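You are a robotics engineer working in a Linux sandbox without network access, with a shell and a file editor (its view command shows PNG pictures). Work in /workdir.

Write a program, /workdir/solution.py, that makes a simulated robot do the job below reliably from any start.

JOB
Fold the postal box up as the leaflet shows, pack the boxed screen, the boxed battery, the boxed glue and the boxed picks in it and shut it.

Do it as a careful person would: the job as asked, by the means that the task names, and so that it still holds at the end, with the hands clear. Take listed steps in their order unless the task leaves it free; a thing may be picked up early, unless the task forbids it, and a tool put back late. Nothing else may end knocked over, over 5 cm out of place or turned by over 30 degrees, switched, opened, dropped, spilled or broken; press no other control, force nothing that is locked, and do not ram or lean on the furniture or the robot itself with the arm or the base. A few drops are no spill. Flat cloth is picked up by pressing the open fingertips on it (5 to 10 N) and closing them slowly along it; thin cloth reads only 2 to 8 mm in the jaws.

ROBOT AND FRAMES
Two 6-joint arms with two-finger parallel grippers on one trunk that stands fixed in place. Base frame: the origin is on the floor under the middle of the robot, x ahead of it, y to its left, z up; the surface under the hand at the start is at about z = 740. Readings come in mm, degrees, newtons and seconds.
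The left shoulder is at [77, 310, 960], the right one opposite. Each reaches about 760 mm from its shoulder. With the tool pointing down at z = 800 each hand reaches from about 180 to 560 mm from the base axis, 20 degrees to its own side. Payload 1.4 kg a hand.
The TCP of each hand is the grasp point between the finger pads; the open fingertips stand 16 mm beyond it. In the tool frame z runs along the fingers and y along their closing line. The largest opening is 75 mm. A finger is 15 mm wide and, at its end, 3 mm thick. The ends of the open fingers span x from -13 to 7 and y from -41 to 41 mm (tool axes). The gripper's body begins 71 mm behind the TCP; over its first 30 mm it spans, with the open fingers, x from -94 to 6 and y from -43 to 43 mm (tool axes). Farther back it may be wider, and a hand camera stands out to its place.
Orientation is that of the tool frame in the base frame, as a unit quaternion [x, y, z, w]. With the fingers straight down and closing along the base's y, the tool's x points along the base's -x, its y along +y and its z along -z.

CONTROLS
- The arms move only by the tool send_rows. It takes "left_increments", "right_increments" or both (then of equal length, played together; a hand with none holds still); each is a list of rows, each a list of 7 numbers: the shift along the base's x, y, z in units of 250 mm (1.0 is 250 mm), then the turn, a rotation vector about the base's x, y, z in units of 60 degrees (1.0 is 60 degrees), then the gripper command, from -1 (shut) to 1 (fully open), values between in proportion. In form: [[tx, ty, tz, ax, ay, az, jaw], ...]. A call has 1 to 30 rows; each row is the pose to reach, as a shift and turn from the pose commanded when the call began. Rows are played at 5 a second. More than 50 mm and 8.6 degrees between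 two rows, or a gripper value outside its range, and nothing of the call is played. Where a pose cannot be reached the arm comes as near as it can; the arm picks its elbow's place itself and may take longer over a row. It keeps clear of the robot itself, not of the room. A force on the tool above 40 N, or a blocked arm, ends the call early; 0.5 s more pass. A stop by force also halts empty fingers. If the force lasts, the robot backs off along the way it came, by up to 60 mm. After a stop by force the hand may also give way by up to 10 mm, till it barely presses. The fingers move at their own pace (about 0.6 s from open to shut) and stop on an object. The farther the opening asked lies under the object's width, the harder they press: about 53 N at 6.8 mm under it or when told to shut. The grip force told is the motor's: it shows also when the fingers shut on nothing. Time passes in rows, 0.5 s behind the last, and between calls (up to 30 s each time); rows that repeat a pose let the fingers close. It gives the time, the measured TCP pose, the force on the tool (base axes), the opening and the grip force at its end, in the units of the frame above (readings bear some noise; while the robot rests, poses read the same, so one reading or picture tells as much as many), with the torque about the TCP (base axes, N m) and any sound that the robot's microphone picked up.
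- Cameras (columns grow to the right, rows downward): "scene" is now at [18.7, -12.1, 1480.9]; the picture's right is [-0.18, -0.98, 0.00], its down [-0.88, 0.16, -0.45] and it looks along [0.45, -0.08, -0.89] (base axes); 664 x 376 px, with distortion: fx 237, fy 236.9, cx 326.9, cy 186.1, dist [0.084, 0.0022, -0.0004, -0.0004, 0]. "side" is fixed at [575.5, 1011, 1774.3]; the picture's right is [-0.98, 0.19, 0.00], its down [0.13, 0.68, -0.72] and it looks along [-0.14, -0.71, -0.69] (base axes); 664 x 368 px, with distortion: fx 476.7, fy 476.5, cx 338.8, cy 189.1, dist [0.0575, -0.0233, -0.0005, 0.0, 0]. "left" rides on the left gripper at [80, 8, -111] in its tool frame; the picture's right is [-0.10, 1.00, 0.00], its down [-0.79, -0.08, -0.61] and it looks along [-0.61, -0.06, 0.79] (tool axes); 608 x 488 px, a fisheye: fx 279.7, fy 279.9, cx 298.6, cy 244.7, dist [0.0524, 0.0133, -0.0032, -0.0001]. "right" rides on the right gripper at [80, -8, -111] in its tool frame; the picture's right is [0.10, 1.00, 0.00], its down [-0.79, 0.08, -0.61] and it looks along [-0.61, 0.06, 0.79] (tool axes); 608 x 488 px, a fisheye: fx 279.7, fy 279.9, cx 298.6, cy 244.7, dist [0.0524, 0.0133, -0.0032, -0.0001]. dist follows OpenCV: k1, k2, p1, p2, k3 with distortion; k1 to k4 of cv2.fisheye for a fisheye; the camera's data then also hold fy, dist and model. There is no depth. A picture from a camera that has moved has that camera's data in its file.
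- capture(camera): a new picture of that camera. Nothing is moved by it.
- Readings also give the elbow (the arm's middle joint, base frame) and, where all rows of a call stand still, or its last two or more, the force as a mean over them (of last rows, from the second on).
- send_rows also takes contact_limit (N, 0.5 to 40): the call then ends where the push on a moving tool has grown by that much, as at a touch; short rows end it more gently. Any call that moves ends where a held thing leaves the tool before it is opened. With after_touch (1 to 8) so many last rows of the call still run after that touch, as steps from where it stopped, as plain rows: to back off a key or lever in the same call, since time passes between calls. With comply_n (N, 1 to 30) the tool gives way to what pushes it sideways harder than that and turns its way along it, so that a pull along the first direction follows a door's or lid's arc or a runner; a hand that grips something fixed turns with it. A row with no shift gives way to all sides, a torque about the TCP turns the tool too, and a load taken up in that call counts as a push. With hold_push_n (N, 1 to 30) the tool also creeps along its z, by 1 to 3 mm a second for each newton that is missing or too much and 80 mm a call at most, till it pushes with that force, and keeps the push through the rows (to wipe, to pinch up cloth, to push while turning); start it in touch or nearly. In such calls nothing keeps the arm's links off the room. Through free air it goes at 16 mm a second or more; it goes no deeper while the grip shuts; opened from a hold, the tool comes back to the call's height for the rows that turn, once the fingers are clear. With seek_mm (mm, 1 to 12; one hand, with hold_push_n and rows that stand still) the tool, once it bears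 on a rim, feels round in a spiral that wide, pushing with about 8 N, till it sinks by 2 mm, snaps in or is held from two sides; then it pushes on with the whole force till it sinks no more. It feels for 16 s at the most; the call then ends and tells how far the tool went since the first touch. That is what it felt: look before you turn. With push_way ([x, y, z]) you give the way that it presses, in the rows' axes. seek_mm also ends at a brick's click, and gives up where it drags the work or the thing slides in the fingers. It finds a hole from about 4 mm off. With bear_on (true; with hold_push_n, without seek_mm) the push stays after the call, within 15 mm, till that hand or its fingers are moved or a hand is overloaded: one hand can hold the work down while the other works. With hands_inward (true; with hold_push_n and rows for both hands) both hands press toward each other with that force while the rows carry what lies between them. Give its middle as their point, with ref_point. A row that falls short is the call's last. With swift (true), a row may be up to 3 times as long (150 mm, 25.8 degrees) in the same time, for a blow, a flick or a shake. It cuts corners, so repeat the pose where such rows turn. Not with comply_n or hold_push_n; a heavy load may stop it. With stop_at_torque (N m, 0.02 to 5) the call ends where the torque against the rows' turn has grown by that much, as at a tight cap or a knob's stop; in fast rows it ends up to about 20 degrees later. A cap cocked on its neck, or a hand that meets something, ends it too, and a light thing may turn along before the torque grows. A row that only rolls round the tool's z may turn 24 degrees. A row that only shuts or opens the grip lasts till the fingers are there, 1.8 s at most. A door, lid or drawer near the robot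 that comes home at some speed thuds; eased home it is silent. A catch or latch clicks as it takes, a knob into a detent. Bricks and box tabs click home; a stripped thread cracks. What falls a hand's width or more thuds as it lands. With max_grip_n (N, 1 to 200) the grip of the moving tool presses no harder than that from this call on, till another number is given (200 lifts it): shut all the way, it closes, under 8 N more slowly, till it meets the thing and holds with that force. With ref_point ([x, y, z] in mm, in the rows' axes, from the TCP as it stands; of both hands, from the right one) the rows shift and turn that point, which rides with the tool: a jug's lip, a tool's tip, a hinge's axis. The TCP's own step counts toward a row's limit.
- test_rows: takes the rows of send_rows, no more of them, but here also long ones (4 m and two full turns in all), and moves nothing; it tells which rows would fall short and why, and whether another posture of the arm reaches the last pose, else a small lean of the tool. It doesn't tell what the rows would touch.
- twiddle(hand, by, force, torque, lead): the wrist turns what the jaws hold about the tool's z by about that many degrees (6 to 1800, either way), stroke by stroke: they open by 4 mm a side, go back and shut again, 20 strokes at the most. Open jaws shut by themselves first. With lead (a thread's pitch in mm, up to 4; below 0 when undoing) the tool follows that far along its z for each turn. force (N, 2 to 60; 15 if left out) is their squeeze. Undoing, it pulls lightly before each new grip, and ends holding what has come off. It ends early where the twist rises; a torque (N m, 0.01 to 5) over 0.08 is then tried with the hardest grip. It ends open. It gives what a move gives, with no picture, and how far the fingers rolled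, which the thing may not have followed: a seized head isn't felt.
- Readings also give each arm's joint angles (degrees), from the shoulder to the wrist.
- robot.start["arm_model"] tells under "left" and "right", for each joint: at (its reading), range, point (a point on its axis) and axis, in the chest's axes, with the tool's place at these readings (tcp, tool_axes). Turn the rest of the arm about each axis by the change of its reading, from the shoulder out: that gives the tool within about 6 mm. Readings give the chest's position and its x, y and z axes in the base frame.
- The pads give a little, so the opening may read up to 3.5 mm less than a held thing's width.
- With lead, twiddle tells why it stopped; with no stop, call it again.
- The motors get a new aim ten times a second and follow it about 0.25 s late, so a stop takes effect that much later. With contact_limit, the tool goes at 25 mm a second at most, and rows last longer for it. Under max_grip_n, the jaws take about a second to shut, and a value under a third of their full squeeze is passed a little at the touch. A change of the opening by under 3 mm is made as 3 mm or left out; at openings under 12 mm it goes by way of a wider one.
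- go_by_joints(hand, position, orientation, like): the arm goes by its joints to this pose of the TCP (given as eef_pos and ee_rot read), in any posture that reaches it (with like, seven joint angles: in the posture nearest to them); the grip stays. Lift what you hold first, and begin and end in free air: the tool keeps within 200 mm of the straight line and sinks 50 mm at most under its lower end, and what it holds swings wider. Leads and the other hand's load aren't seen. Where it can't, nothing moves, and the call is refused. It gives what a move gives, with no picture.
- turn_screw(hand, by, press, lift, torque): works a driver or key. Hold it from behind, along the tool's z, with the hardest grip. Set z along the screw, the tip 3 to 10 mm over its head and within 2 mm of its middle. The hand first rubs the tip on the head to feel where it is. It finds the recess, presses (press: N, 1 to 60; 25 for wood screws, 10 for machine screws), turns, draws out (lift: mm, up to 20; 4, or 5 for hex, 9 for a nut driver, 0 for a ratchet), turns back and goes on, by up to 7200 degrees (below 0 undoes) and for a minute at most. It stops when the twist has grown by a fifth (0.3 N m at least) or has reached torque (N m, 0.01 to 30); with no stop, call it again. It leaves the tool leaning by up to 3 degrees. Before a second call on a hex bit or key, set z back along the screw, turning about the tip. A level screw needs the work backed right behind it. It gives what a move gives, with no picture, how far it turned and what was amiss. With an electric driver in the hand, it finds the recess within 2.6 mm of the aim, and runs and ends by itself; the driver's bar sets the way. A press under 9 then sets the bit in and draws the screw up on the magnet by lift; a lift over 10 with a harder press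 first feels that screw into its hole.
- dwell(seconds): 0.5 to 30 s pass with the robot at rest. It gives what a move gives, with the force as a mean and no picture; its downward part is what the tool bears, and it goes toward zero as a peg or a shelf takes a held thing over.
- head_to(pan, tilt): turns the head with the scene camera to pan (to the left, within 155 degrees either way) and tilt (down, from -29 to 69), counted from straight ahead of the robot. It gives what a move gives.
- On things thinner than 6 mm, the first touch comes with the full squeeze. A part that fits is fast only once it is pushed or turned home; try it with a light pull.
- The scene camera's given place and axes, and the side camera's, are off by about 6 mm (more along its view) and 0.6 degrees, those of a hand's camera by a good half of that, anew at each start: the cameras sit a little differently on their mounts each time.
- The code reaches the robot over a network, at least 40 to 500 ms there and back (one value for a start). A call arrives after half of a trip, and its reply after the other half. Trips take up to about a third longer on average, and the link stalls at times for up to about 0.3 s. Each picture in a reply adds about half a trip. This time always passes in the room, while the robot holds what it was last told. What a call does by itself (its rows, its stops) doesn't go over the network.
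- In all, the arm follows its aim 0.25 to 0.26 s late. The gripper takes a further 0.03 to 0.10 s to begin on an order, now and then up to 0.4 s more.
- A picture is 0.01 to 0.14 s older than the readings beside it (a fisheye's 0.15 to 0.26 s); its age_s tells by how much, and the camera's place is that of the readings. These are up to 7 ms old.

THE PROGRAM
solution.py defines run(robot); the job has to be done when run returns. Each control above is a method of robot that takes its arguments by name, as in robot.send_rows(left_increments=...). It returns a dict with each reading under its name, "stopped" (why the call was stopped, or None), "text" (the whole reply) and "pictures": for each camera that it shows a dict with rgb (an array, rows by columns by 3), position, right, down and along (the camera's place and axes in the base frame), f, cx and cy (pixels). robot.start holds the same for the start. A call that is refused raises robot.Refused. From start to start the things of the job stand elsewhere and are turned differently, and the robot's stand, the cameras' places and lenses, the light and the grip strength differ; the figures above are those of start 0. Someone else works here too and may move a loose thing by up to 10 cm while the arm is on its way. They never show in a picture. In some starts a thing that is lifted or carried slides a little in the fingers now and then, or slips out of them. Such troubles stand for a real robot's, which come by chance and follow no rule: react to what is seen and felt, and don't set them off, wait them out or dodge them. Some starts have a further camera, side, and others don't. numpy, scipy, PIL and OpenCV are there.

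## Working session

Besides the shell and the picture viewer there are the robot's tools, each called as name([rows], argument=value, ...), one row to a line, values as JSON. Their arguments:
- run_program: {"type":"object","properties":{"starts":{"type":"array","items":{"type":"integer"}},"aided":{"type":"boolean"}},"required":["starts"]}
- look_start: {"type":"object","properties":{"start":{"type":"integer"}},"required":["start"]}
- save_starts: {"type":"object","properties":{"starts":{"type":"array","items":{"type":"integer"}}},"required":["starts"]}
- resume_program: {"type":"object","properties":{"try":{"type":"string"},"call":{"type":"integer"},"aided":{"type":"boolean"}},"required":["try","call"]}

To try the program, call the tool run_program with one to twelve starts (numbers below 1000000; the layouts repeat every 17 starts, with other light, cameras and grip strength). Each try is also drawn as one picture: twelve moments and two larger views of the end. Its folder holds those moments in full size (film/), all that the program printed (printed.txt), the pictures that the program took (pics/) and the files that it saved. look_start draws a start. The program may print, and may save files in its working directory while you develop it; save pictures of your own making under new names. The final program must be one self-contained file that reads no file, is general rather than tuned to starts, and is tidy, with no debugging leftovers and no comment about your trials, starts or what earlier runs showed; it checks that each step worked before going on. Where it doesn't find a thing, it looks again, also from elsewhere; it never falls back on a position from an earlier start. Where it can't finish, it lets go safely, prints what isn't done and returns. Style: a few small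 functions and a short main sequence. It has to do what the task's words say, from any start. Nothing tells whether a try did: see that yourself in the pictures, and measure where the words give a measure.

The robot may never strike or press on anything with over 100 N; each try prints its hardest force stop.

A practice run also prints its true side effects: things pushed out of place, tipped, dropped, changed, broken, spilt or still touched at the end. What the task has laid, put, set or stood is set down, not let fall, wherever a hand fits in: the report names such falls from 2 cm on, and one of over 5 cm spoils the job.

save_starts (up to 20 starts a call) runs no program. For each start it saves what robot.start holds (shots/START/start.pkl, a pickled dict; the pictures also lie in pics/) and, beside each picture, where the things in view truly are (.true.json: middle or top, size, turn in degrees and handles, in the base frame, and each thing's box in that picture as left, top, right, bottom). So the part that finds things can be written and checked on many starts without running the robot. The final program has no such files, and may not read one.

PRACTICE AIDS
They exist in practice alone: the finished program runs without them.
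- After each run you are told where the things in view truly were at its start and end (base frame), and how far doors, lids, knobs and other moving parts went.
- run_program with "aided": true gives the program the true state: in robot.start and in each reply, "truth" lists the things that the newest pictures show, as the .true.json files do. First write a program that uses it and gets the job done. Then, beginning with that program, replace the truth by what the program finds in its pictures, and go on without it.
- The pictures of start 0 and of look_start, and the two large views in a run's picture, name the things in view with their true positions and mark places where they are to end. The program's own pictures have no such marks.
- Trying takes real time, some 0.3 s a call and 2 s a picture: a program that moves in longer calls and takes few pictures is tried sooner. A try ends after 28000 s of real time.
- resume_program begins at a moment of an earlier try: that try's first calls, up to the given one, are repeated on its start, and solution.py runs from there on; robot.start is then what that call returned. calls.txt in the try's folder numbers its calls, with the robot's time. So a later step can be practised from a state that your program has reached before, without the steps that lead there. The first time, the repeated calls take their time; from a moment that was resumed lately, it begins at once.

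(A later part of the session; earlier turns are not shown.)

```bash
cd /workdir/dev && ./sm 094; ls /workdir | head -50
```

```text
094_start80: 99:46 0:26 1:26 2:22 3:37 4:29 5:23 6:30 7:11 8:27 9:26 10:25 11:19 12:14 13:13 14:30 15:12 16: @454
      1 DONE 1269.5
094_start85: 99:26 0:26 1:26 2:22 3:23 4:29 5:29 6:30 7:11 8:27 9:26 10:25 11:19 12:12 13:12 14:31 15:14 16: @426
      1 DONE 1236.1
094_start86: 99:46 0:26 1:39 2:22 3:23 4:29 5: @223
      1 HALT stopped in row 5 (right hand): the force on the tool passed its limit at 41 N (the readings are from after the stop); the commanded pose is now the measured 
      1 HALT the inner wall does not go down ['lock_front:1257', 'roll_front:1223']
      1 HALT stopped in row 3 (left hand): the force on the tool passed its limit at 44 N (the readings are from after the stop); the commanded pose is now the measured o
      1 HALT stopped in row 9 (left hand): the force on the tool passed its limit at 42 N (the readings are from after the stop); the commanded pose is now the measured o
      2 HALT the inner wall does not go down ['lock_front:1257', 'roll_front:1223']
      1 <run_path>.Halt: the inner wall does not go down
094_start87: 99:45 0:26 1:26 2:22 3:23 4:42 5:32 6:30 7:11 8:27 9:26 10:25 11:19 12:12 13:12 14:14 15:13 16: @443
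      1 DONE 1360.5
094_start88: 99:36 0:26 1:39 2:22 3:23 4:29 5:31 6:44 7:11 8:27 9:50 10:25 11:32 12:12 13:12 14:14 15:13 16: @484
      1 DONE 1395.9
094_start89: 99:35 0:27 1:26 2:22 3:23 4:29 5:26 6:30 7:11 8:27 9:26 10:25 11:19 12:15 13:13 14:13 15:12 16: @417
      1 DONE 1419.8
094_start92: 99:47 0:26 1:26 2:22 3:23 4:29 5:23 6:30 7:11 8:27 9:26 10:25 11:19 12:14 13:13 14:13 15:12 16: @424
      1 DONE 1261.4
094_start93: 99:55 0:26 1:26 2:22 3:23 4:29 5:29 6:30 7:11 8:27 9:26 10:25 11:19 12:12 13:12 14:36 15:13 16: @459
      1 slipped follow
      1 <run_path>.Slipped: stopped in row 7 (right hand): the held thing left the tool; the commanded pose is now the measured one
      1 slipped ollow
      1 <run_path>.Slipped: stopped in row 13 (right hand): the held thing left the tool; the commanded pose is now the measured one
      1 DONE 1291.4
094_start94: 99:37 0:26 1:39 2:35 3:23 4:29 5:26 6:30 7:11 8:27 9:40 10:50 11:19 12:22 13:19 14:29 15:12 16: @512
      1 DONE 1563.6
094_start95: 99:56 0:26 1:39 2:33 3:23 4:29 5:26 6:30 7:11 8:27 9:40 10:38 11:19 12:12 13:29 14:15 15:13 16: @504
      1 slipped follow
      1 <run_path>.Slipped: stopped in row 11 (left hand): the held thing left the tool; the commanded pose is now the measured one
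      1 DONE 1376.0
094_start97: 99:46 0:26 1:26 2:35 3:23 4:29 5:26 6:30 7:11 8:27 9:26 10:25 11:19 12:14 13:13 14:16 15:12 16: @442
      1 DONE 1251.1
094_start98: 99:35 0:26 1:39 2:34 3:23 4:29 5:26 6:30 7:11 8:27 9:39 10:38 11:19 12:14 13:13 14:13 15:21 16: @475
      1 slipped follow
      1 <run_path>.Slipped: stopped in row 5 (right hand): the held thing left the tool; the commanded pose is now the measured one
      1 DONE 1346.3
dev
pics
runs
shots
solution.py
start0
```

```bash
cd /workdir/dev && W=220 ./lg 094_start86 | head -150
```

```text
094_start86
search 0.9273833 [436.5  35.9 156. ]
moved [-0.2  0.1  0. ]
scatter 17 [0.2 0.5 0.5 0.6 0.5 0.7 0.8 0.6 0.5 0.5 0.6 0.6 0.6 0.8 0.9 0.5 0.6]
edge 191.0
[38] == 99 slide the box within reach
[40] scan screen miss 0.7 [430.1 347.1 740.   97.3] | [429.0, 342.0, 749.0] -83.0 t0
[40] scan battery miss 2.5 [586.6 375.4 740.   98.2] | [588.0, 369.0, 749.0] -83.0 t0
[42] scan glue miss 1.3 [ 530.9 -450.   740.    98. ] | [526.0, -457.0, 750.0] -83.0 t0
[42] scan picks miss 0.6 [ 305.  -353.2  740.    77.1] | [300.0, -359.0, 748.0] 77.0 t0
[44] close picks miss 0.6 [ 304.4 -355.7  740.    77.1] | [300.0, -359.0, 748.0] 77.0 t0
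[47] grip picks w 44.1 err [-0.3 -0.3  0.6] lean 0.0
[50] put picks w 44.1 err [0.7 0.2 0.1] [-1.2  0.3  2.9]
[52] close picks miss 0.5 [ 331.5 -433.6  740.     0.3] | [325.0, -439.0, 748.0] -1.0 t0
[55] close screen miss 0.4 [430.9 344.6 740.   96.5] | [429.0, 342.0, 749.0] -83.0 t0
[58] grip screen w 57.7 err [-2.1 -0.  -1.7] lean 0.0
[61] put screen w 57.7 err [ 0.6  0.3 -0.7] [ 0.7 -0.7 -1.1]
[63] close screen miss 0.4 [365.6 361.1 740.  179.5] | [365.0, 357.0, 749.0] -1.0 t0
centre from [435.5  38.1 155.4] off [-47.5 -10.1  24.6] shifts [-66.2  -6.   62.7 -34.1]
[68] slide left way [-79.1 -33. ] lag [ 1.8 -1.4  1.3] F [ 8.5  3.7 17.4] right way [ 72.4 -25.7] lag [5.2 5.7 0.8] F [-6.1 -0.1 14.9]
[69] slide left way [-79.1 -33. ] lag [ 3.9 -0.1  0.7] F [ 6.6  2.2 13.7] right way [ 72.4 -25.7] lag [1.5 4.7 0.5] F [-7.7 -0.4 14.5]
[70] slide left way [-79.1 -33. ] lag [3.7 0.1 0.9] F [ 4.9  4.6 17.4] right way [ 72.4 -25.7] lag [1.2 4.3 0.3] F [-6.6 -0.5 12.2]
[74] look l [401.   23.8] -5.1 q0.93 | 400,21,742 175 t0 | 
centre from [401.   23.8 174.9] off [-13.    4.2   5.1] shifts [-17.    4.4  10.5   3.1]
[79] slide left way [-24.9  -0.9] lag [-0.8 -2.5  1.6] F [10.6  5.3 21.8] right way [15.2  1. ] lag [ 1.5  3.1 -0.5] F [-4.9 -2.   9.1]
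[80] slide left way [-24.9  -0.9] lag [-0.9 -2.4  1.4] F [10.   6.7 21.4] right way [15.2  1. ] lag [ 1.3  2.6 -0.7] F [-3.9 -3.4 12.8]
[84] look l [391.8  25. ] -1.2 q0.95 | 390,22,742 179 t0 | 
[84] == 0 fold the far side
[86] look l [393.2  25.4] -1.3 q0.99 | 390,22,742 179 t0 | FS 0/0 FFE 0 FBE 0
  . [88] landed: tip [117.8 -38.1  -2.9] F [-3.4 -0.8 28.4] w 66.4
  . [89] closed: tip [118.7 -35.9  -2.3] F [ 1.5 -0.9 28.6] w 57.1
  . [90] roll 19 w 57.1: tip [106.8 -37.7   2.5] F [ 7.8  1.2 24.8] w 55.1
  . [92] landed: tip [117.4 -37.4  -1.5] F [ 3.6 -0.9 26.9] w 62.3
  . [93] closed: tip [115.9 -37.   -1.5] F [ 3.  -2.1 25.9] w 59.7
  . [94] roll 33 w 59.7: tip [ 99.4 -38.9   6.9] F [ 5.9 -1.4 27.8] w 53.6
[98] look l [396.3  28. ] -1.6 q1.01 | 394,22,742 178 t0 | FS 19/24 FFE 0/0 FBE 0
  . [104] pushed: tip [ 19.6 -41.5  10.9] F [10.4 -1.5 24.1] w 75.1
[110] look l [395.9  28.4] -1.2 q0.94 | 393,24,742 179 t0 | FS 91/91 FFE -42/-42 FBE -43
[110] == 1 fold the near side
[112] look l [396.1  28.1] -1.2 q0.93 | 393,24,742 179 t0 | NS 0/0 NFE 0 NBE 0
centre from [396.1  28.1 178.8] off [-8.1 -0.1  1.2] shifts [-9.1 -0.1 -2.4 -0.2]
[117] slide left way [-14.5  -1.9] lag [ 2.3 -3.5  1.2] F [ 8.5  4.4 20. ] right way [-3.9 -1.8] lag [-0.7 -0.4 -0.7] F [ 3.6 -1.9 11.2]
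[118] slide left way [-14.5  -1.9] lag [ 2.2 -3.4  1.3] F [ 8.6  7.2 20. ] right way [-3.9 -1.8] lag [-0.5 -0.4 -0.6] F [ 2.8 -1.5 11.7]
[119] slide left way [-14.5  -1.9] lag [ 2.2 -3.1  1.2] F [ 8.7  7.  22.5] right way [-3.9 -1.8] lag [-0.3 -0.1 -0.7] F [ 2.6 -1.2 10.5]
[123] look l [387.6  25.8] -0.4 q0.97 | 386,23,742 179 t0 | 
[125] look l [389.3  26.2] -0.6 q0.94 | 386,23,742 179 t0 | NS 0/0 NFE 0 NBE 0
  . [127] landed: tip [-126.5  -38.6    1. ] F [ 5.4  0.7 26.9] w 65.8
  . [128] closed: tip [-127.3  -39.     0.5] F [-0.  -0.1 27.5] w 59.2
  . [129] roll 19 w 59.2: tip [-119.1  -37.3   10.3] F [-4.5 -1.  31.5] w 57.4
  . [131] landed: tip [-129.9  -37.8    1.4] F [-0.8 -0.6 25.9] w 65.5
  . [132] closed: tip [-129.9  -38.8    1. ] F [ 1.2 -0.7 24.6] w 57.1
  . [133] roll 33 w 57.1: tip [-117.9  -36.4   15. ] F [-1.6  1.1 29.2] w 50.5
[137] look l [385.3  28.1] 0.0 q0.92 | 382,24,742 180 t0 | NS 17/21 NFE 0 NBE 0
  . [143] pushed: tip [-26.  -34.   18.7] F [-8.3 -0.1 32.8] w 75.1
[149] look l [386.5  29.4] -0.1 q0.89 | 383,25,742 180 t0 | NS 90/90 NFE -42/-41 NBE -43
[149] == 2 turn the front ears in
[151] look l [386.8  29.5] -0.0 q0.87 | 383,25,742 180 t0 | NFE -43/-41 FFE -42/-42
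  . [157] gripped: tip [ 114.9 -123.8   31.4] F [-1.9 -1.6  0.8] w 2.6
  . [158] turned 90: tip [ 53.3 -79.1  31.8] F [ 1.4  1.1 -0.3] w 2.6
  . [159] turned 163: tip [ 87.2 -32.4  31.4] F [1.7 1.7 1.3] w 2.6
  . [163] gripped: tip [ -95.9 -124.2   31.2] F [ 0.1 -0.3  0. ] w 2.6
  . [164] turned 90: tip [-55.8 -79.1  32.3] F [-1.3 -0.7 -0.3] w 2.6
  . [165] turned 163: tip [-88.1 -34.4  30.9] F [-1.  -0.6 -1.8] w 2.6
[171] look l [386.4  31.1] -0.1 q0.92 | 384,27,742 180 t0 | NFE 88/87 FFE 88/86
[171] == 3 turn the back ears in
[174] look r [386.5  29.2] 0.0 q0.87 | 384,27,742 180 t0 | NBE -42/-41 FBE -43/-42
  . [180] gripped: tip [115.3 123.6  29.5] F [-0.5  0.1  0.5] w 2.6
  . [181] turned 90: tip [54.5 78.2 31.8] F [-2.5  1.  -2.7] w 2.6
  . [182] turned 163: tip [86.5 33.  30.2] F [-0.8 -1.2 -2.6] w 2.6
  . [186] gripped: tip [-92.7 122.1  30.8] F [1.3 0.1 0.6] w 2.6
  . [187] turned 90: tip [-57.1  78.2  31.1] F [-2.1  1.7 -1.9] w 2.6
  . [188] turned 163: tip [-88.9  34.2  30.2] F [ 0.8 -1.6 -1. ] w 2.6
[194] look r [386.4  27.8] 0.1 q0.87 | 383,25,742 180 t0 | NBE 86/86 FBE 86/86
[194] == 4 raise the front wall
[197] look l [385.   28.6] 0.2 q0.89 | 383,25,742 180 t0 | front 0/1 top 0/-0 inner 0/-0 FFE 94/86
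  . [199] landed: tip [  -4.  -158.1    0.2] F [-0.7  3.1 27.1] w 66.4
  . [200] closed: tip [  -4.6 -157.9   -0.9] F [-2.   0.2 26.7] w 60.0
  . [201] roll 30 w 60.0: tip [   0.3 -145.7   16.2] F [-1.8 -5.1 30.7] w 56.5
  . [203] landed: tip [  -4.6 -160.6   -0. ] F [-0.5 -2.1 26. ] w 65.8
  . [204] closed: tip [  -4.4 -159.3    0.7] F [-0.3  0.1 25.8] w 58.3
  . [205] roll 36 w 58.3: tip [   0.5 -146.2   17.3] F [-3.1 -4.  30.4] w 52.8
[209] look l [385.   33.1] 0.3 q0.89 | 384,29,742 180 t0 | top 8/4 inner 8/14 FFE 94/86
  . [214] under: tip [ -20.3 -159.8   29.6] F [ 0.5 -4.7  4. ] w 59.4
  . [215] lifted 25: tip [ -20.6 -131.9   74.1] F [ 1.1 -2.4 -2.9] w 60.0
  . [216] lifted 50: tip [ -20.9 -106.   101.7] F [ 1.2 -2.4 -1.4] w 59.7
  . [217] lifted 88: tip [-21.2 -50.3 114.7] F [-1.1 -2.4  1. ] w 59.7
[223] look l [386.1  32.5] -0.0 q0.82 | 384,30,742 180 t0 | front 46/40 top 4/6 inner 4/16
[223] == 5 lock the front wall
[225] look l [386.   32.2] 0.1 q0.81 | 384,30,742 180 t0 | front 43/40 top 7/6 inner 7/16
  . [230] raised: tip [-15.7 -89.6  59.2] F [ 1.9 -2.2  0.9] w 45.5
  . [231] down 80: tip [-15.1 -76.3  39.4] F [1.  1.5 7.5] w 42.6
  . [232] down 120: tip [-14.9 -74.6  27.2] F [0.7 1.9 5.1] w 31.9
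   [233] stopped: stopped in row 8 (left hand): the held thing left the tool; the commanded pose is now the measured one
  . [234] down 150: tip [-16.1 -72.2  26.4] F [-0.3 -3.4  4.1] w 22.0
   [236] stopped: stopped in row 5 (right hand): the force on the tool passed its limit at 41 N (the readings are from after the stop); the commanded pose is now the measured one
HALT stopped in row 5 (right hand): the force on the tool passed its limit at 41 N (the readings are from after the stop); the commanded pose is now the measured one ['lock_front:1258', 'click_tabs:1233', 'go:904', 'foll
[245] look S [388.4  27.7] 0.1 q0.58 | 385,23,742 180 t0 | front 43/50 top 7/57 inner 7/47
[247] look l [386.6  25. ] 0.4 q0.78 | 385,23,742 180 t0 | front 44/50 top 61/57 inner 68/47
  . [252] raised: tip [-16.3 -92.7  59.2] F [-0.4 -3.5  2.9] w 45.2
  . [253] down 80: tip [-18.4 -82.3  35. ] F [ 0.4 -3.4 10.1] w 41.8
  . [254] down 120: tip [-19.4 -77.1  35.2] F [ -0.8 -11.9  18.6] w 40.6
  . [255] down 150: tip [-20.9 -71.7  39.5] F [  2.7 -12.1  30.9] w 40.3
HALT the inner wall does not go down ['lock_front:1257', 'roll_front:1223']
[262] look S [383.9  22.5] 0.4 q0.66 | 381,19,741 -180 t0 | inner 68/46
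[264] look l [383.  20.] 0.5 q0.93 | 381,19,741 -180 t0 | front 44/50 top 62/57 inner 63/46
  . [269] raised: tip [-17.1 -92.5  59.4] F [ 0.2 -7.   5.8] w 44.9
  . [270] down 80: tip [-16.8 -82.5  34.5] F [-0.6 -3.6 10.1] w 42.6
  . [271] down 120: tip [-17.9 -76.5  35.3] F [  0.7 -12.7  19.1] w 41.5
  . [272] down 150: tip [-21.  -72.3  37.8] F [  2.1 -11.9  32.2] w 40.6
   [273] stopped: stopped in row 3 (left hand): the force on the tool passed its limit at 44 N (the readings are from after the stop); the commanded pose is now the measured one
HALT stopped in row 3 (left hand): the force on the tool passed its limit at 44 N (the readings are from after the stop); the commanded pose is now the measured one ['lock_front:1258', 'click_tabs:1230', 'go:904', 'follo
[282] look S [380.3  13.6] 1.0 q0.77 | 377,10,742 -179 t0 | top 62/50 inner 63/46
[284] look l [379.4  11.5] 1.3 q0.91 | 377,10,742 -179 t0 | front 42/50 top 69/50 inner 70/46 FFE 96/89
centre from [379.4  11.5 181.3] off [ 8.6 16.5 -1.3] shifts [ 9.6 16.6  2.7 16.5]
[289] slide left way [12.6 22.7] lag [ 1.2  0.5 -0.8] F [-7.7 -6.6 23.7] right way [ 3.5 22.8] lag [-1.9 -5.3 -0.6] F [-1.1 -5.7 13.2]
[290] slide left way [12.6 22.7] lag [ 0.9 -0.6 -0.7] F [-6.5 -7.  23.4] right way [ 3.5 22.8] lag [-1.7 -4.9 -0.4] F [ 0.9 -4.7 16.3]
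[291] slide left way [12.6 22.7] lag [ 0.9 -1.1 -0.5] F [-8.  -6.2 25.7] right way [ 3.5 22.8] lag [-1.9 -4.1 -0.2] F [ 0.5 -3.1 14.1]
[295] look l [388.1  37. ] 0.2 q0.92 | 386,35,742 180 t0 | top 66/57 inner 69/46 FFE 96/88
[297] look l [389.6  37.8] 0.4 q0.90 | 386,35,742 180 t0 | front 37/39 top 52/57 inner 54/46 FFE 96/88
  . [302] raised: tip [-17.5 -91.   63.1] F [ 0.2 -6.2  8.2] w 44.7
   [303] stopped: stopped in row 9 (left hand): the force on the tool passed its limit at 42 N (the readings are from after the stop); the commanded pose is now the measured one
HALT stopped in row 9 (left hand): the force on the tool passed its limit at 42 N (the readings are from after the stop); the commanded pose is now the measured one ['lock_front:1257', 'roll_front:1220', 'go:904', 'follo
[312] look S [382.9  23.4] 3.9 q0.62 | 381,20,742 -177 t0 | inner 54/21
[314] look l [383.4  20.1] 3.6 q0.88 | 381,20,742 -177 t0 | front 42/43 top 41/59 inner 39/21 FFE 96/88
centre from [383.4  20.1 183.6] off [ 4.6  7.9 -3.6] shifts [  7.5   8.  -12.    7.3]
[319] slide left way [10.4 14.3] lag [ 1.4 -1.8  0.2] F [-3.8 -1.2 13.5] right way [-16.9  15.5] lag [-3.4  3.7  0.2] F [ 8.7 -9.7 22.6]
[320] slide left way [10.4 14.3] lag [ 1.3 -1.9  0. ] F [-2.  -1.2 15.9] right way [-16.9  15.5] lag [-2.8  3.2  0.2] F [  8.4 -10.7  24.4]
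[321] slide left way [10.4 14.3] lag [ 0.8 -2.3 -0.2] F [-2.2 -0.5 15.6] right way [-16.9  15.5] lag [-2.4  2.8  0.2] F [ 8.9 -9.6 24.6]
[325] look l [387.   32.1] 0.6 q0.95 | 385,30,742 -180 t0 | top 42/57 inner 41/28 FFE 96/88
[327] look l [387.9  32.9] 0.8 q0.95 | 385,30,742 -180 t0 | front 36/36 top 42/57 inner 42/28 FFE 96/88
  . [332] raised: tip [-17.5 -92.4  58.2] F [ 2.1 -3.8  1.7] w 44.7
  . [333] down 80: tip [-17.6 -83.   35.2] F [ 0.3 -3.   8.9] w 42.0
  . [334] down 120: tip [-18.8 -75.2  35.7] F [ 0.  -9.4 17.8] w 38.9
  . [335] down 150: tip [-19.9 -70.   39.6] F [  2.1 -12.3  30.3] w 38.3
HALT the inner wall does not go down ['lock_front:1257', 'roll_front:1223']
[342] look S [381.6  29.5] 1.6 q0.54 | 382,26,741 -179 t0 | front 36/47 top 42/59 inner 42/29
[344] look l [384.6  27.6] 0.8 q0.91 | 382,26,741 -179 t0 | front 46/47 top 44/59 inner 44/29 FFE 96/88
  . [349] raised: tip [-17.9 -91.7  59.5] F [ 0.1 -6.1  4.8] w 45.2
  . [350] down 80: tip [-19.1 -83.4  35.2] F [-1.5 -2.9 10.4] w 41.8
  . [351] down 120: tip [-19.7 -76.6  35.7] F [ 0.1 -8.2 19.5] w 39.4
  . [352] down 150: tip [-21.8 -71.4  39. ] F [  2.9 -11.7  30.2] w 39.1
HALT the inner wall does not go down ['lock_front:1257', 'roll_front:1223']
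[359] look S [380.9  22.9] 1.4 q0.76 | 379,20,742 -179 t0 | top 44/59 inner 44/29
[361] look l [381.   22.2] 1.1 q0.91 | 379,20,742 -179 t0 | front 46/47 top 44/59 inner 45/29 FFE 96/88
centre from [381.   22.2 181.1] off [ 7.   5.8 -1.1] shifts [7.8 5.8 2.  5.7]
[366] slide left way [12.2 10. ] lag [-0.3 -1.4  1.1] F [-5.9 -3.  15.8] right way [ 3.1 10.2] lag [ 0.5  0.7 -0.6] F [-1.1 -6.3 13.1]
[370] look l [388.6  29.9] -0.2 q0.69 | 386,28,742 180 t0 | front 47/34 top 44/59 inner 45/29 FFE 96/86
[372] look l [388.3  30.7] 0.1 q0.94 | 386,28,742 180 t0 | front 35/34 top 43/59 inner 43/29 FFE 95/86
  File "solution.py", line 1885, in main
    perform(job, *step)
```

```bash
cd /workdir/dev && wc -l p_*.py && cat p_job.py
```

```text
  270 p_arm.py
  173 p_blank.py
  145 p_box.py
   66 p_item.py
  502 p_job.py
  113 p_kin.py
   66 p_main.py
  280 p_pack.py
   98 p_see.py
 1713 total


# ---------------------------------------------------------------- two hands at the box

class Step(collections.namedtuple('Step', 'p R opening force at', defaults=(0.0, None, None))):
    """A hand's place and turn in the box's frame, its opening, and the force that it presses with at a point."""

    def moved(self, shift):
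        return self._replace(p=self.p + shift)

    def pressed(self, force):
        return self._replace(force=force)


def low_corner(R):
    """From the middle of the fingertips to their lowest corner."""
    return R[:, 0] * np.interp(R[2, 0], (-0.1, 0.1), (6, -5))


class Hands:
    """The two arms at the box: one works on the side of its front wall, the other on the side of its lid."""

    def __init__(self, rig, spot):
        self.rig, self.box = rig, Box(spot)
        self.front, self.back = rig.arms[::self.box.side]
        self.front.end, self.back.end = -1, 1

    def way(self, arm, steps):
        """Steps in the box's frame as poses to ask for, with the give under each step's force made up for."""
        way = []
        for s in steps:
            p, R = self.box.pose(s.p, s.R)
            if s.force is not None:
                p, R = arm.pressing(p, R, self.box.axes @ s.force, None if s.at is None else self.box.at(s.at))
            way.append((p, R, s.opening))
        return way

    def go(self, arm, *steps, **options):
        self.rig.follow({arm: self.way(arm, steps)}, **options)

    def together(self, *pairs, **options):
        """Both hands through pairs of steps, the front hand's first."""
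        ways = {arm: self.way(arm, steps) for arm, steps in zip((self.front, self.back), zip(*pairs))}
        self.rig.follow(ways, **options)

    def tip(self, arm):
        return self.box.local(arm.pose[0])

    def travel(self, arm, to, height=110, **options):
        self.rig.travel(arm, self.way(arm, [to])[0], height, **options)

    @property
    def headroom(self):
        return max(110, self.box.on('flap', (0, 324, 0))[2] + 30)

    def other(self, arm):
        return self.back if arm is self.front else self.front

    def clear(self, arm):
        """Take a hand out of the other's way."""
        height, (_, v, z) = self.headroom if arm is self.back else 110, self.tip(arm)
        if v * arm.end < 270 or z < height:
            self.travel(arm, Step(vec(0, 280 * arm.end, max(height + 8, 150)), tool(0, 10)), height, exact=False)
        self.rig.anchor(arm)

    def park(self, arm):
        self.rig.travel(arm, parked(arm), self.headroom)
        self.rig.anchor(arm)

    def back_off(self):
        """Let go of whatever the hands hold and draw them back along their fingers."""
        for arm in self.rig.arms:
            with contextlib.suppress(Halt):
                p, R = arm.pose
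                self.rig.move({arm: [(p, R, min(arm.width + 15, 75))] * 4 + [(p - 45 * R[:, 2], R)]}, step=10)
        for arm in self.rig.arms:
            with contextlib.suppress(Halt):
                self.rig.anchor(arm)
                self.park(arm)

    def hold(self, arm, u, v, lean=35, force=25, z=CARD):
        """Press the box onto the table, leaning away from the other hand; return the step without the force."""
        held = Step(vec(u, v, z), tool(0, lean, -90 * arm.end))
        self.clear(self.other(arm))
        self.travel(arm, held.moved(20 * Z))
        self.go(arm, held, held.pressed(force * (0.2 * Y * (z > CARD) - Z)), step=8, rest=1)
        return held

    @contextlib.contextmanager
    def holding(self, arm, *where):
        held = self.hold(arm, *where)
        yield
        self.clear(self.other(arm))
        self.go(arm, held, held.moved(20 * Z), step=8)

    def adopt(self, box):
        shift = (box.origin - self.box.origin) * [1, 1, 0]
        self.box = self.box.changed(shift, Z * (box.turn - self.box.turn), box.angles)

    def see(self, arm, *choices, least=0.5, shifts=(0,)):
        """Take the box's place and shape from a hand's picture; return whether the box was made out."""
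        view, guesses = self.rig.look(arm), [self.box.changed(self.box.axes[:, 1] * v) for v in shifts]
        box, share = max((perceive(view, guess, choices) for guess in guesses), key=lambda fit: fit[1])
        report(self, view, box, share, choices)
        if share > least:
            self.adopt(box)
        return share > least

    def find(self):
        """Look for the box with the head."""
        for arm in self.rig.arms:
            self.park(arm)
        view = self.rig.look()
        sprung = shapes({'back': [42], 'lid': (5, 25, 50)}) if self.box.angles['back'] > 20 else []
        found = [search(view, self.box.changed(angles=angles), range(-40, 41, 4)) for angles in [{}, *sprung]]
        box, share = register(view, max(found, key=lambda f: f[0])[1], (), (5, 3, 2))
        report(self, view, box, share, ())
        if share > 0.4:
            self.adopt(box)

    def hover(self, arm, v, across=False):
        """Bring a hand's camera over the box, looking across the table or away from the robot."""
        p, heading = (vec(0, v - 20 * arm.end, 175), -90 * arm.end) if across else (vec(-15, v, 175), 0)
        self.clear(self.other(arm))
        self.travel(arm, Step(p, tool(heading)), exact=False, rest=2)

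    def look(self, arm, v, *choices, across=False):
        """Look at the box from above v, and for it elsewhere if it is not there; return its creases' angles."""
        for shift in (0, 0, 25):
            self.hover(arm, v + shift * arm.end, across)
            if self.see(arm, *choices):
                return self.box.angles
            self.find()
        raise Halt('the postal box cannot be made out')


# ---------------------------------------------------------------- folding

SIDES = {'far ': 1, 'near ': -1}
LOCKED = dict(front=89.5, top=94, inner=85)
WALLS = {side + part: 90 for side in SIDES for part in ('side', 'front ear')} | LOCKED
# a point of the crease, the panel's length, the hand's turn, the angle to bend to, the one kept, the spot to hold
Fold = collections.namedtuple('Fold', 'at length R bend rest held')
FOLDS = {'far side': Fold(vec(101.3, -40, 0), 48.7, tool(90, 28, 90), 166, 91, (-40, 68)),
         'near side': Fold(vec(-101.3, -40, 0), 48.7, tool(90, 10, 90), 165, 91, (10, 68)),
         'far wing': Fold(vec(97, 240, 0), 41, tool(-90, 20, -90), 166, 91, (-33, 144, 25)),
         'near wing': Fold(vec(-97, 240, 0), 41, tool(-90, 20, -90), 167, 91, (-33, 144, 25)),
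         'flap': Fold(vec(0, 283, 0), 41, tool(0, 15, 0), 98, 50, (-33, 144, 25))}


def way_at(slope):
    """The way along a panel that has risen from the lid's flat place by an angle."""
    return vec(0, cos(slope), sin(slope))


def astride(upper, lower, on_upper=(0, 0), on_lower=(0, 0), u=-20):
    """A step with the two fingertips at given v and z, and with the forces that they press with."""
    upper, lower, forces = vec(u, *upper), vec(u, *lower), vec((0, *on_upper), (0, *on_lower))
    span, loads = upper - lower, np.linalg.norm(forces, axis=1) + 0.01
    R = tool(0, angle(span[2], abs(span[1])), 90 * np.sign(span[1]))
    return Step(lower + span / 2, R, np.linalg.norm(span), forces.sum(0), lower + span * loads[0] / loads.sum())


def at_rear(lean, press=0.0, push=0.0, off=0.0):
    """A step with one fingertip pressing on the lid and the other pushing on the back wall."""
    lower = vec(84 + off, 35)
    return astride(lower + 75 * vec(-cos(lean), sin(lean)), lower, (0, -press), (-push, 0))


class Folder(Hands):
    """The folds of the leaflet, and how to tell from a picture that each is made."""

    def __init__(self, rig, spot):
        super().__init__(rig, spot)
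        self.overbend, self.tries = dict.fromkeys(FOLDS, 0.0), 0

    def pinch_up(self, arm, pivot, out, reach, R, rolls=(19, 33)):
        """Raise a flat panel: one finger stands at pivot, the other grips the panel's edge, and the hand rolls."""
        def step(roll, span, opening, force=None):
            T, pressed = rot(np.cross(out, Z) * roll), pivot + out * span * 0.35 * (roll < 0)
            return Step(pivot + T @ (out * span / 2 - low_corner(R)), T @ R, opening, force, pressed)

        span, flat = reach + 5, -3
        landed = step(flat, span, span)
        self.travel(arm, landed.moved(35 * Z))
        for roll in rolls:
            self.go(arm, landed, step(flat, span, span, -22 * Z), step=8)
            note(self, arm, f'landed')
            self.go(arm, step(flat, span, 0, -22 * Z), rest=5, max_grip_n=13)
            note(self, arm, f'closed')
            width = arm.width
            pivot = pivot + out * ((self.tip(arm) - step(flat, width, 0).p) @ out)
            self.go(arm, *[step(a, width, width - 8, -24 * Z - 5.5 * out) for a in (0, roll / 2, roll)], step=8)
            note(self, arm, f'roll {roll} w {width:.1f}')
            span, flat = width + 6, -1
            self.go(arm, *[step(a, span, span, -12 * Z) for a in (roll, roll, roll / 2, 0)], step=8)
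            landed = step(flat, span, span)
        self.go(arm, landed, landed.moved(35 * Z), step=8)

    def push_over(self, arm, name, at, length, R, last):
        """Fold a panel past upright with the inner face of one open finger; at is a point of its crease."""
        out, first, is_wall = PANELS[name][1], self.box.angles[name], 'side' in name
        R = rot(np.cross(out, Z) * -8) @ R

        def step(a, pushing=True, off=0):
            along, up = out * cos(a) + Z * sin(a), Z * cos(a) - out * sin(a)
            p = at + (Z - up) * CARD / 2 + out * off + (along * (length - 11) if a > 90 else along * length - Z * 11)
            p[2] = max(p[2], 1.5)
            force = up * np.interp(a, (60, 100), (4.2, 5.3)) - along * np.interp(a, (45, 70), (5, 0))
            force *= (a - first) / (last - first) if first > 60 else 1
            firm = np.interp(a, (135, 144, 160) if is_wall else (165, 172, 185), (0, 8, 18))
            force = force - firm * (Z + out * np.interp(a, (144, 172), (0.75, 0.3)))
            middle = p - low_corner(R) - R[:, 1] * np.sign(R[:, 1] @ out) * 37.5
            return Step(middle, R, 75, force if pushing else None, p)

        self.travel(arm, step(first, False, 10), 70)
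        over = map(step, np.r_[np.arange(first, last, 4), last])
        self.go(arm, step(first, False), *over, step=8, rest=7 if is_wall else 2)
        note(self, arm, 'pushed')
        back = [step(a, False) for a in np.linspace(last, last / 2 - 10, 6)]
        self.go(arm, *back, back[-1].moved(50 * Z), step=12)

    def is_folded(self, name):
        """Whether a side wall, a wing or the flap has been folded far enough."""
        arm, v, choices = self.back, 240, shapes({name: range(0, 101, 2)})
        if 'side' in name:
            arm, v, ears = self.front, -60, tuple(ear for ear in PANELS if PANELS[ear][0] == name)
            choices = shapes({name: range(0, 41, 2), ears: [0]})
            choices += shapes({name: range(60, 101, 2), ears: range(-48, 1, 8)})
        return self.look(arm, v, choices, across=name != 'flap')[name] > FOLDS[name].rest - 4.5 - self.tries

    def fold(self, name):
        """Lift a panel's edge off the table and bend it over so far that it springs back to its place."""
        fold, out = FOLDS[name], PANELS[name][1]
        arm = self.front if 'side' in name else self.back
        if self.box.angles[name] < 35:
            self.pinch_up(arm, fold.at - 12.5 * out + CARD * Z, out, fold.length + 12.5, fold.R)
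            self.box.angles[name] = 14
            self.is_folded(name)
        else:
            self.overbend[name] += min(fold.rest - self.box.angles[name], 8)
        with self.holding(self.other(arm), *fold.held):
            self.push_over(arm, name, fold.at, fold.length, fold.R, min(fold.bend + self.overbend[name], 172))
        self.box.angles.update({ear: -40 for ear in PANELS if PANELS[ear][0] == name}, **{name: fold.rest})

    def turn_ear(self, arm, side, ear):
        """Take an ear by its faces from above and turn it in, well past its place; return whether it was held."""
        name, wall, s = side + ear, side + 'side', SIDES[side]

        def step(a, opening, turned=None, upright=89):
            bent = self.box.changed(angles={name: a, wall: upright})
            p = bent.on(name, (s * 131, arm.end * (PANELS[name][2] + 46), CARD / 2))
            return Step(p, tool(arm.end * s * ((a if turned is None else turned) - 90)), opening)

        def around(turned):
            outer = step(first - 12 - (turned - first) / 3, 60, turned, self.box.angles[wall])
            return outer.moved(-30 * vec(s * cos(turned), arm.end * sin(turned), 0))

        def reached(to):
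            return arm.margin(*self.box.pose(to.p, to.R)) > 2

        first = max(self.box.angles[name], -42)
        turned = next((a for a in np.arange(max(first, -15), 90) if reached(around(a))), 0)
        start = next((a for a in np.arange(turned, 90) if reached(step(a - 5, 0, a))), 0)
        self.travel(arm, around(turned), 80)
        self.go(arm, step(start - 5, 14, start), step=6)
        self.go(arm, step(start - 5, 0, start), rest=2, max_grip_n=15)
        note(self, arm, 'gripped')
        held = arm.width > 0.8
        for part in ((start, 90), (90, 163)):
            self.go(arm, *[step(a, 0) for a in np.linspace(*part, 8)], step=10, rest=2)
            note(self, arm, f'turned {part[1]}')
        back = step(88, 24)
        self.go(arm, *[step(a, 0) for a in np.linspace(163, 95, 6)], back, back, back.moved(50 * Z))
        return held

    def ears_are_in(self, ear):
        arm, angles = self.front if 'front' in ear else self.back, range(-52, 111 if self.tries else -30, 2)
        self.look(arm, 60 * arm.end, *(shapes({side + ear: angles}) for side in SIDES), across=True)
        return not self.ears_out(ear)

    def ears_out(self, ear):
        least = (82 if 'front' in ear else 85) - 2.5 * self.tries
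        return [side for side in SIDES if self.box.angles[side + ear] < least]

    def turn_ears(self, ear):
        arm = self.front if 'front' in ear else self.back
        with self.holding(self.other(arm), -15, -70 * arm.end):
            for side in self.ears_out(ear):
                self.box.angles[side + ear] = 85 if self.turn_ear(arm, side, ear) else -40

    def scoop(self, arm, panel, edge, crease, bends, last, u=-20):
        """Slide one open finger under a raised edge and lift it until the wall at the floor stands at an angle."""
        inward, (opening, run_up) = -arm.end * Y, (75, 48) if panel == 'lid' else (60, 26)

        def step(a, gap=0.0, bends=bends):
            bent, slope = self.box.changed(angles={crease: a, **bends}), a + sum(bends.values())
            p = bent.on(panel, (u, edge - 12 * arm.end, -np.interp(slope, (10, 40), (6, 0)) - gap))
            lever = p - vec(u, 81.3 * arm.end, 0)
            force = 270 * np.cross(lever, X) * -arm.end / (lever @ lever)
            force -= unit(lever) * np.interp(slope, (30, 60), (1.5, 0))
            R = tool(0, np.interp(a, (8, 25), (60, 50)), -90 * arm.end)
            middle = vec(p[0], p[1], max(p[2], 2)) + R[:, 1] * np.sign(R[2, 1]) * opening / 2
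            return Step(middle, R, opening, None if gap else force)

        first = self.box.angles[crease]
        under = step(first, 14, {name: self.box.angles[name] for name in bends})
        start = under.moved(-run_up * inward)
        self.travel(arm, start.moved(15 * Z), 130)
        self.go(arm, start, under.pressed(1.5 * inward - Z), step=5, rest=1)
        note(self, arm, 'under')
        for part in ((first - 5, 25), (25, 50), (50, last)):
            self.go(arm, *map(step, np.linspace(*part, 8)), step=10, rest=2)
            note(self, arm, f'lifted {part[1]}')
        back = [step(a, 3) for a in np.linspace(last, 35, 6)]
        self.go(arm, *back, back[-1].moved(-50 * inward), step=15)

    def front_is_up(self):
        choices = shapes({'front': [0, *range(30, 71, 2)], ('top', 'inner'): range(0, 17, 4)})
        return self.look(self.front, -60, choices)['front'] > 29

    def raise_front(self):
        self.pinch_up(self.front, vec(0, -121, CARD), -Y, 61.5, tool(0, 20, 0), (30, 36))
        self.box.angles.update(top=4, inner=6)
        self.look(self.front, -60, shapes({('top', 'inner'): range(0, 17)}))
        with self.holding(self.back, -25, 28):
            self.scoop(self.front, 'inner', -182.5, 'front', dict(top=14, inner=6), 88)
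        self.box.angles.update(front=49, top=6, inner=6)

    def roll_front(self, arm, u):
        """Stand the front wall up and fold its top and the inner wall over with one finger while the other backs it."""
        def step(front, over, under, force=None):
            top, reach = np.interp(over, (15, 60, 100, 130), (5, 35, 68, 84)), np.interp(over, (130, 150), (15, 24))
            bent = self.box.changed(angles=dict(front=front, top=top, inner=over - top))
            p, lean = bent.on('inner', (u, -136 - reach, -under)), np.interp(over, (100, 130, 165), (45, 30, 0))
            opening = 45 if over < 70 else (p[1] + 82.8) / cos(lean) + np.interp(over, (70, 130, 150), (14, 3, 0))
            R = tool(0, lean, 90)
            return Step(p - R[:, 1] * opening / 2, R, opening, force)

        def rising(a):
            return step(a, 16, np.interp(a, (45, 70), (6, 2)), 4 * way_at(74 - a))

        def rolling(a):
            inward = np.interp(a, (25, 50, 80, 130, 150), (7, 5, 1, 2, 3))
            down = np.interp(a, (25, 60, 100, 130, 150), (5, 10, 14, 12, 5))
            return step(90, a, np.interp(a, (40, 90), (2, 0)), vec(0, inward, -down))

        angles = self.box.angles
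        first = min(angles['front'] + (angles['top'] + angles['inner']) / 2 - 6, 50)
        start = step(first, 5, 14)
        self.travel(arm, start.moved(-40 * Y), 70)
        self.go(arm, start, *map(rising, np.linspace(first, 90, 8)), step=10, rest=2)
        note(self, arm, 'raised')
        for part in ((25, 35, 45, 55, 60, 70, 80), (90, 100, 110, 120), (125, 130, 135, 140, 150)):
            self.go(arm, *map(rolling, part), step=6, rest=2, max_grip_n=20)
            note(self, arm, f'down {part[-1]}')
            if part[0] > 80 and self.tip(arm)[2] > 38:
                raise Halt('the inner wall does not go down')

    def click_tabs(self, arm, u):
        """Squeeze the doubled front wall and work it down till both tabs click, then press on its top."""
        def step(v, z, opening=0.0, force=None):
            return Step(vec(u, v, z), tool(0), opening, force)

        self.go(arm, step(-68.5, 10, 29, vec(0, 3, -4)), step=4)
        clicks = self.rig.clicks
        for grip, push in ((30, 14), (42, 20), (50, 26)):
            self.go(arm, step(-76, 12, 0, vec(0, 3, 3)), step=3, rest=6, max_grip_n=grip)
            note(self, arm, f'squeezed {grip}')
            self.go(arm, *[step(-77, 10, 0, vec(0, pull, -push)) for pull in (3, -6, 10, 0)], step=4, max_grip_n=push)
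            note(self, arm, 'pushed')
            if self.rig.clicks >= clicks + 2:
                break
        self.go(arm, step(-77, 12), step(-77, 12, 30), step(-77, 12, 30), step(-77, 70, 30), step=10)
        note(self, arm, 'opened')
        ridge = step(-75.5, 51)
        self.go(arm, ridge.moved(15 * Z), rest=4, max_grip_n=40)
        self.go(arm, ridge, ridge.pressed(-25 * Z), step=5, rest=2)
        note(self, arm, 'ridge')
        self.go(arm, ridge, ridge.moved(15 * Z), step=5)

    def front_is_locked(self):
        choices = shapes({'front': range(27, 91, 3), ('top', 'inner'): range(0, 71, 7)}) + [LOCKED]
        angles = self.look(self.front, -60, choices)
        if angles['front'] > 82 and angles['top'] + angles['inner'] > 165:
            self.box.locked = WALLS
            angles.update(WALLS)
        return bool(self.box.locked)

    def lock_front(self):
        with self.holding(self.back, -25, 28):
            self.roll_front(self.front, -15)
            self.click_tabs(self.front, -15)
        self.box.angles.update(WALLS)

    def lid_slope(self):
        self.look(self.front, 0, shapes({'back': range(0, 57, 4), 'lid': range(0, 61, 5)}))
        return self.box.lid_slope

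    def back_is_up(self):
        return self.lid_slope() > 30 and self.box.angles['back'] > 24

    def push_back_wall(self):
        """Slide the shut fingers in under the raised lid, which rides up on them, and stand the back wall up."""
        R, crease = tool(0, 50, -90), vec(-20, 81.3, CARD / 2)
        way = [Step(vec(-20, 290, 30), R), Step(vec(-20, 135, 12), R, 0, 2 * way_at(130))]
        way += [Step(crease + 40 * way_at(a) - 3 * way_at(a + 90), R, 0, 5 * way_at(a + 90)) for a in range(20, 91, 10)]
        self.travel(self.back, way[0], self.headroom + 10)
        self.go(self.back, *way, step=12, rest=2)
        note(self, self.back, 'wall up')
        return way

    def raise_back(self):
        """Raise the back wall by the lid; by the wall itself where the lid's own crease has given way instead."""
        arm, raised = self.back, self.box.lid_slope > 30
        if not raised and self.look(arm, 240, shapes({'flap': range(0, 61, 2)}))['flap'] < 15:
            self.pinch_up(arm, vec(0, 274, CARD), Y, 50, tool(0, 20, 0))
            self.box.angles['flap'] = 16
            self.look(arm, 240, shapes({'flap': range(0, 41, 2)}))
        with self.holding(self.front, -25, 10, 30, 20):
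            flap = self.box.angles['flap']
            if raised:
                self.go(arm, *[step.pressed(None) for step in self.push_back_wall()[::-1]], step=15)
            elif flap < 35:
                self.scoop(arm, 'flap', 324, 'back', dict(lid=14, flap=max(flap, 10)), 91)
            else:
                self.scoop(arm, 'lid', 283, 'back', dict(lid=17), 91)
            self.box.angles.update(back=38, lid=max(self.box.angles['lid'], 5), flap=max(flap, 20))

    def lay_back(self):
        """Press the raised lid back onto the table, where its wings and flap can be folded."""
        def step(share, gap=0.0, force=0.0):
            bent = self.box.changed(angles={name: share * self.box.angles[name] for name in ('back', 'lid')})
            return Step(bent.on('lid', (-20, 180, CARD + gap)), tool(0, 10), 0, -force * bent.folding('lid')[0][:, 2])

        with self.holding(self.front, -25, 10, 30, 15):
            self.travel(self.back, step(1, 25), 210)
            down = [step(share, 0, 2.5) for share in np.linspace(1, 0, 8)]
            self.go(self.back, *down, step(0, 0, 12), step=10, rest=3)
            self.go(self.back, step(0), step(0.25), step(0.5, 20), step=10)
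            self.box.angles.update(back=4, lid=2)

    def lower_lid(self):
        """Push the lid over till it is a third open, and stay on it with the other finger behind the back wall."""
        held = self.hold(self.front, -15, -66, 50, 22, 48)
        self.push_back_wall()
        over = [astride((v, z), (v + span, z - span), push) for v, z, span, push in
                ((104, 70, 2, (-2, 0)), (110, 160, 2, (-1.5, 0)), (76, 160, 18, (-2.5, -1)), (50, 145, 42, (-2.5, -2)),
                 (39, 122, 53, (-3, -2.5)), (41, 97, 53, (-3, -3)))]
        if self.box.angles['lid'] > 30:
            over = [at_rear(45, 1, 3, off) for off in (65, 15, 0)]
        self.go(self.back, *over, at_rear(45, 4.5, 2), at_rear(45, 4.5), step=8, rest=2)
        note(self, self.back, 'lid over')
        away = [held.moved(vec(0, -15, 12)), Step(vec(-20, -135, 80), held.R), Step(vec(-20, -135, 150), held.R, 50)]
        self.go(self.front, held, *away, step=12, rest=2)
        box = ajar(self.rig.look(self.front), self.box)
        if not box:
            raise Halt('the lid has not come over')
        self.box = box
        log(f'[{self.rig.robot.n}] ajar', self.box.origin, self.box.angles['lid'], self.box.angles['flap'], true_box(self.rig.robot.truth), {k: v for k, v in true_angles(self.box, self.rig.robot.truth).items() if k in ('lid', 'flap') or 'wing' in k})
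        if box.angles['lid'] < 46:
            raise Halt('the lid does not come down')

    def tuck_flap(self, first=0):
        """One finger bends the flap in and draws it down behind the inner wall; the other keeps it at its distance."""
        v, z = self.box.on('flap', (0, 311, 0))[1:]
        at_flap = astride((v, z), (v - 22, max(z - 60, 30)))
        stages = ((astride((-72, 108), (-92, 50), (1.5, -1.5)), at_rear(44, 1.5, 1.5)),
                  (astride((-66, 97), (-88, 40), (2.5, -1)), at_rear(42, 1.5, 2.5)),
                  (astride((-59.5, 92), (-82.8, 36), (3.5, -1), (3, 0)), at_rear(38, 1.5, 6)),
                  (astride((-60.5, 82), (-82.8, 33), (3.5, -1), (3, -1)), at_rear(33, 3.5, 6)),
                  (astride((-62.5, 71), (-82.8, 30), (3.5, -1), (3, -1)), at_rear(27, 5, 6)),
                  (astride((-65.5, 59), (-82.8, 28), (3.5, -1), (3, -1)), at_rear(20, 7, 6)))
        self.go(self.front, at_flap.moved(vec(0, -45, 25)), at_flap.moved(15 * Z), at_flap, step=10, rest=2)
        self.together(*stages[first:], step=7, rest=2)
        note(self, self.front, 'tucked')
        note(self, self.back, 'rear')
        if self.tip(self.front)[2] > 47:
            raise Halt('the flap has missed its way in')
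        free, top = astride((-85, 62), (-100, 34)), at_rear(12, off=5)
        self.together((free, at_rear(15, 7)), step=4, rest=2)
        self.go(self.back, at_rear(10, 12, off=5), step=4, rest=4)
        self.together((free.moved(-20 * Y), top), (free.moved(vec(0, -50, 70)), top.moved(70 * Z)), step=10)

    def press_lid(self):
        above = Step(vec(-15, -40, 95), tool(0))
        self.travel(self.front, above)
        self.rig.move({self.front: self.way(self.front, [above.moved(-55 * Z)])}, step=6, contact_limit=14)
        self.go(self.front, above)
        self.rig.anchor(self.front)

    def shut(self):
        """Shut the lid from where it is: its flap may be in already, stand on the front wall, or be far from it."""
        if self.box.lid_slope > 171:
            self.press_lid()
        elif self.box.lid_slope > 158:
            self.travel(self.back, at_rear(27, off=12))
            self.tuck_flap(4)
        else:
            self.lower_lid()
            self.tuck_flap()
        self.box.angles.update(back=88, lid=94, flap=85)
```

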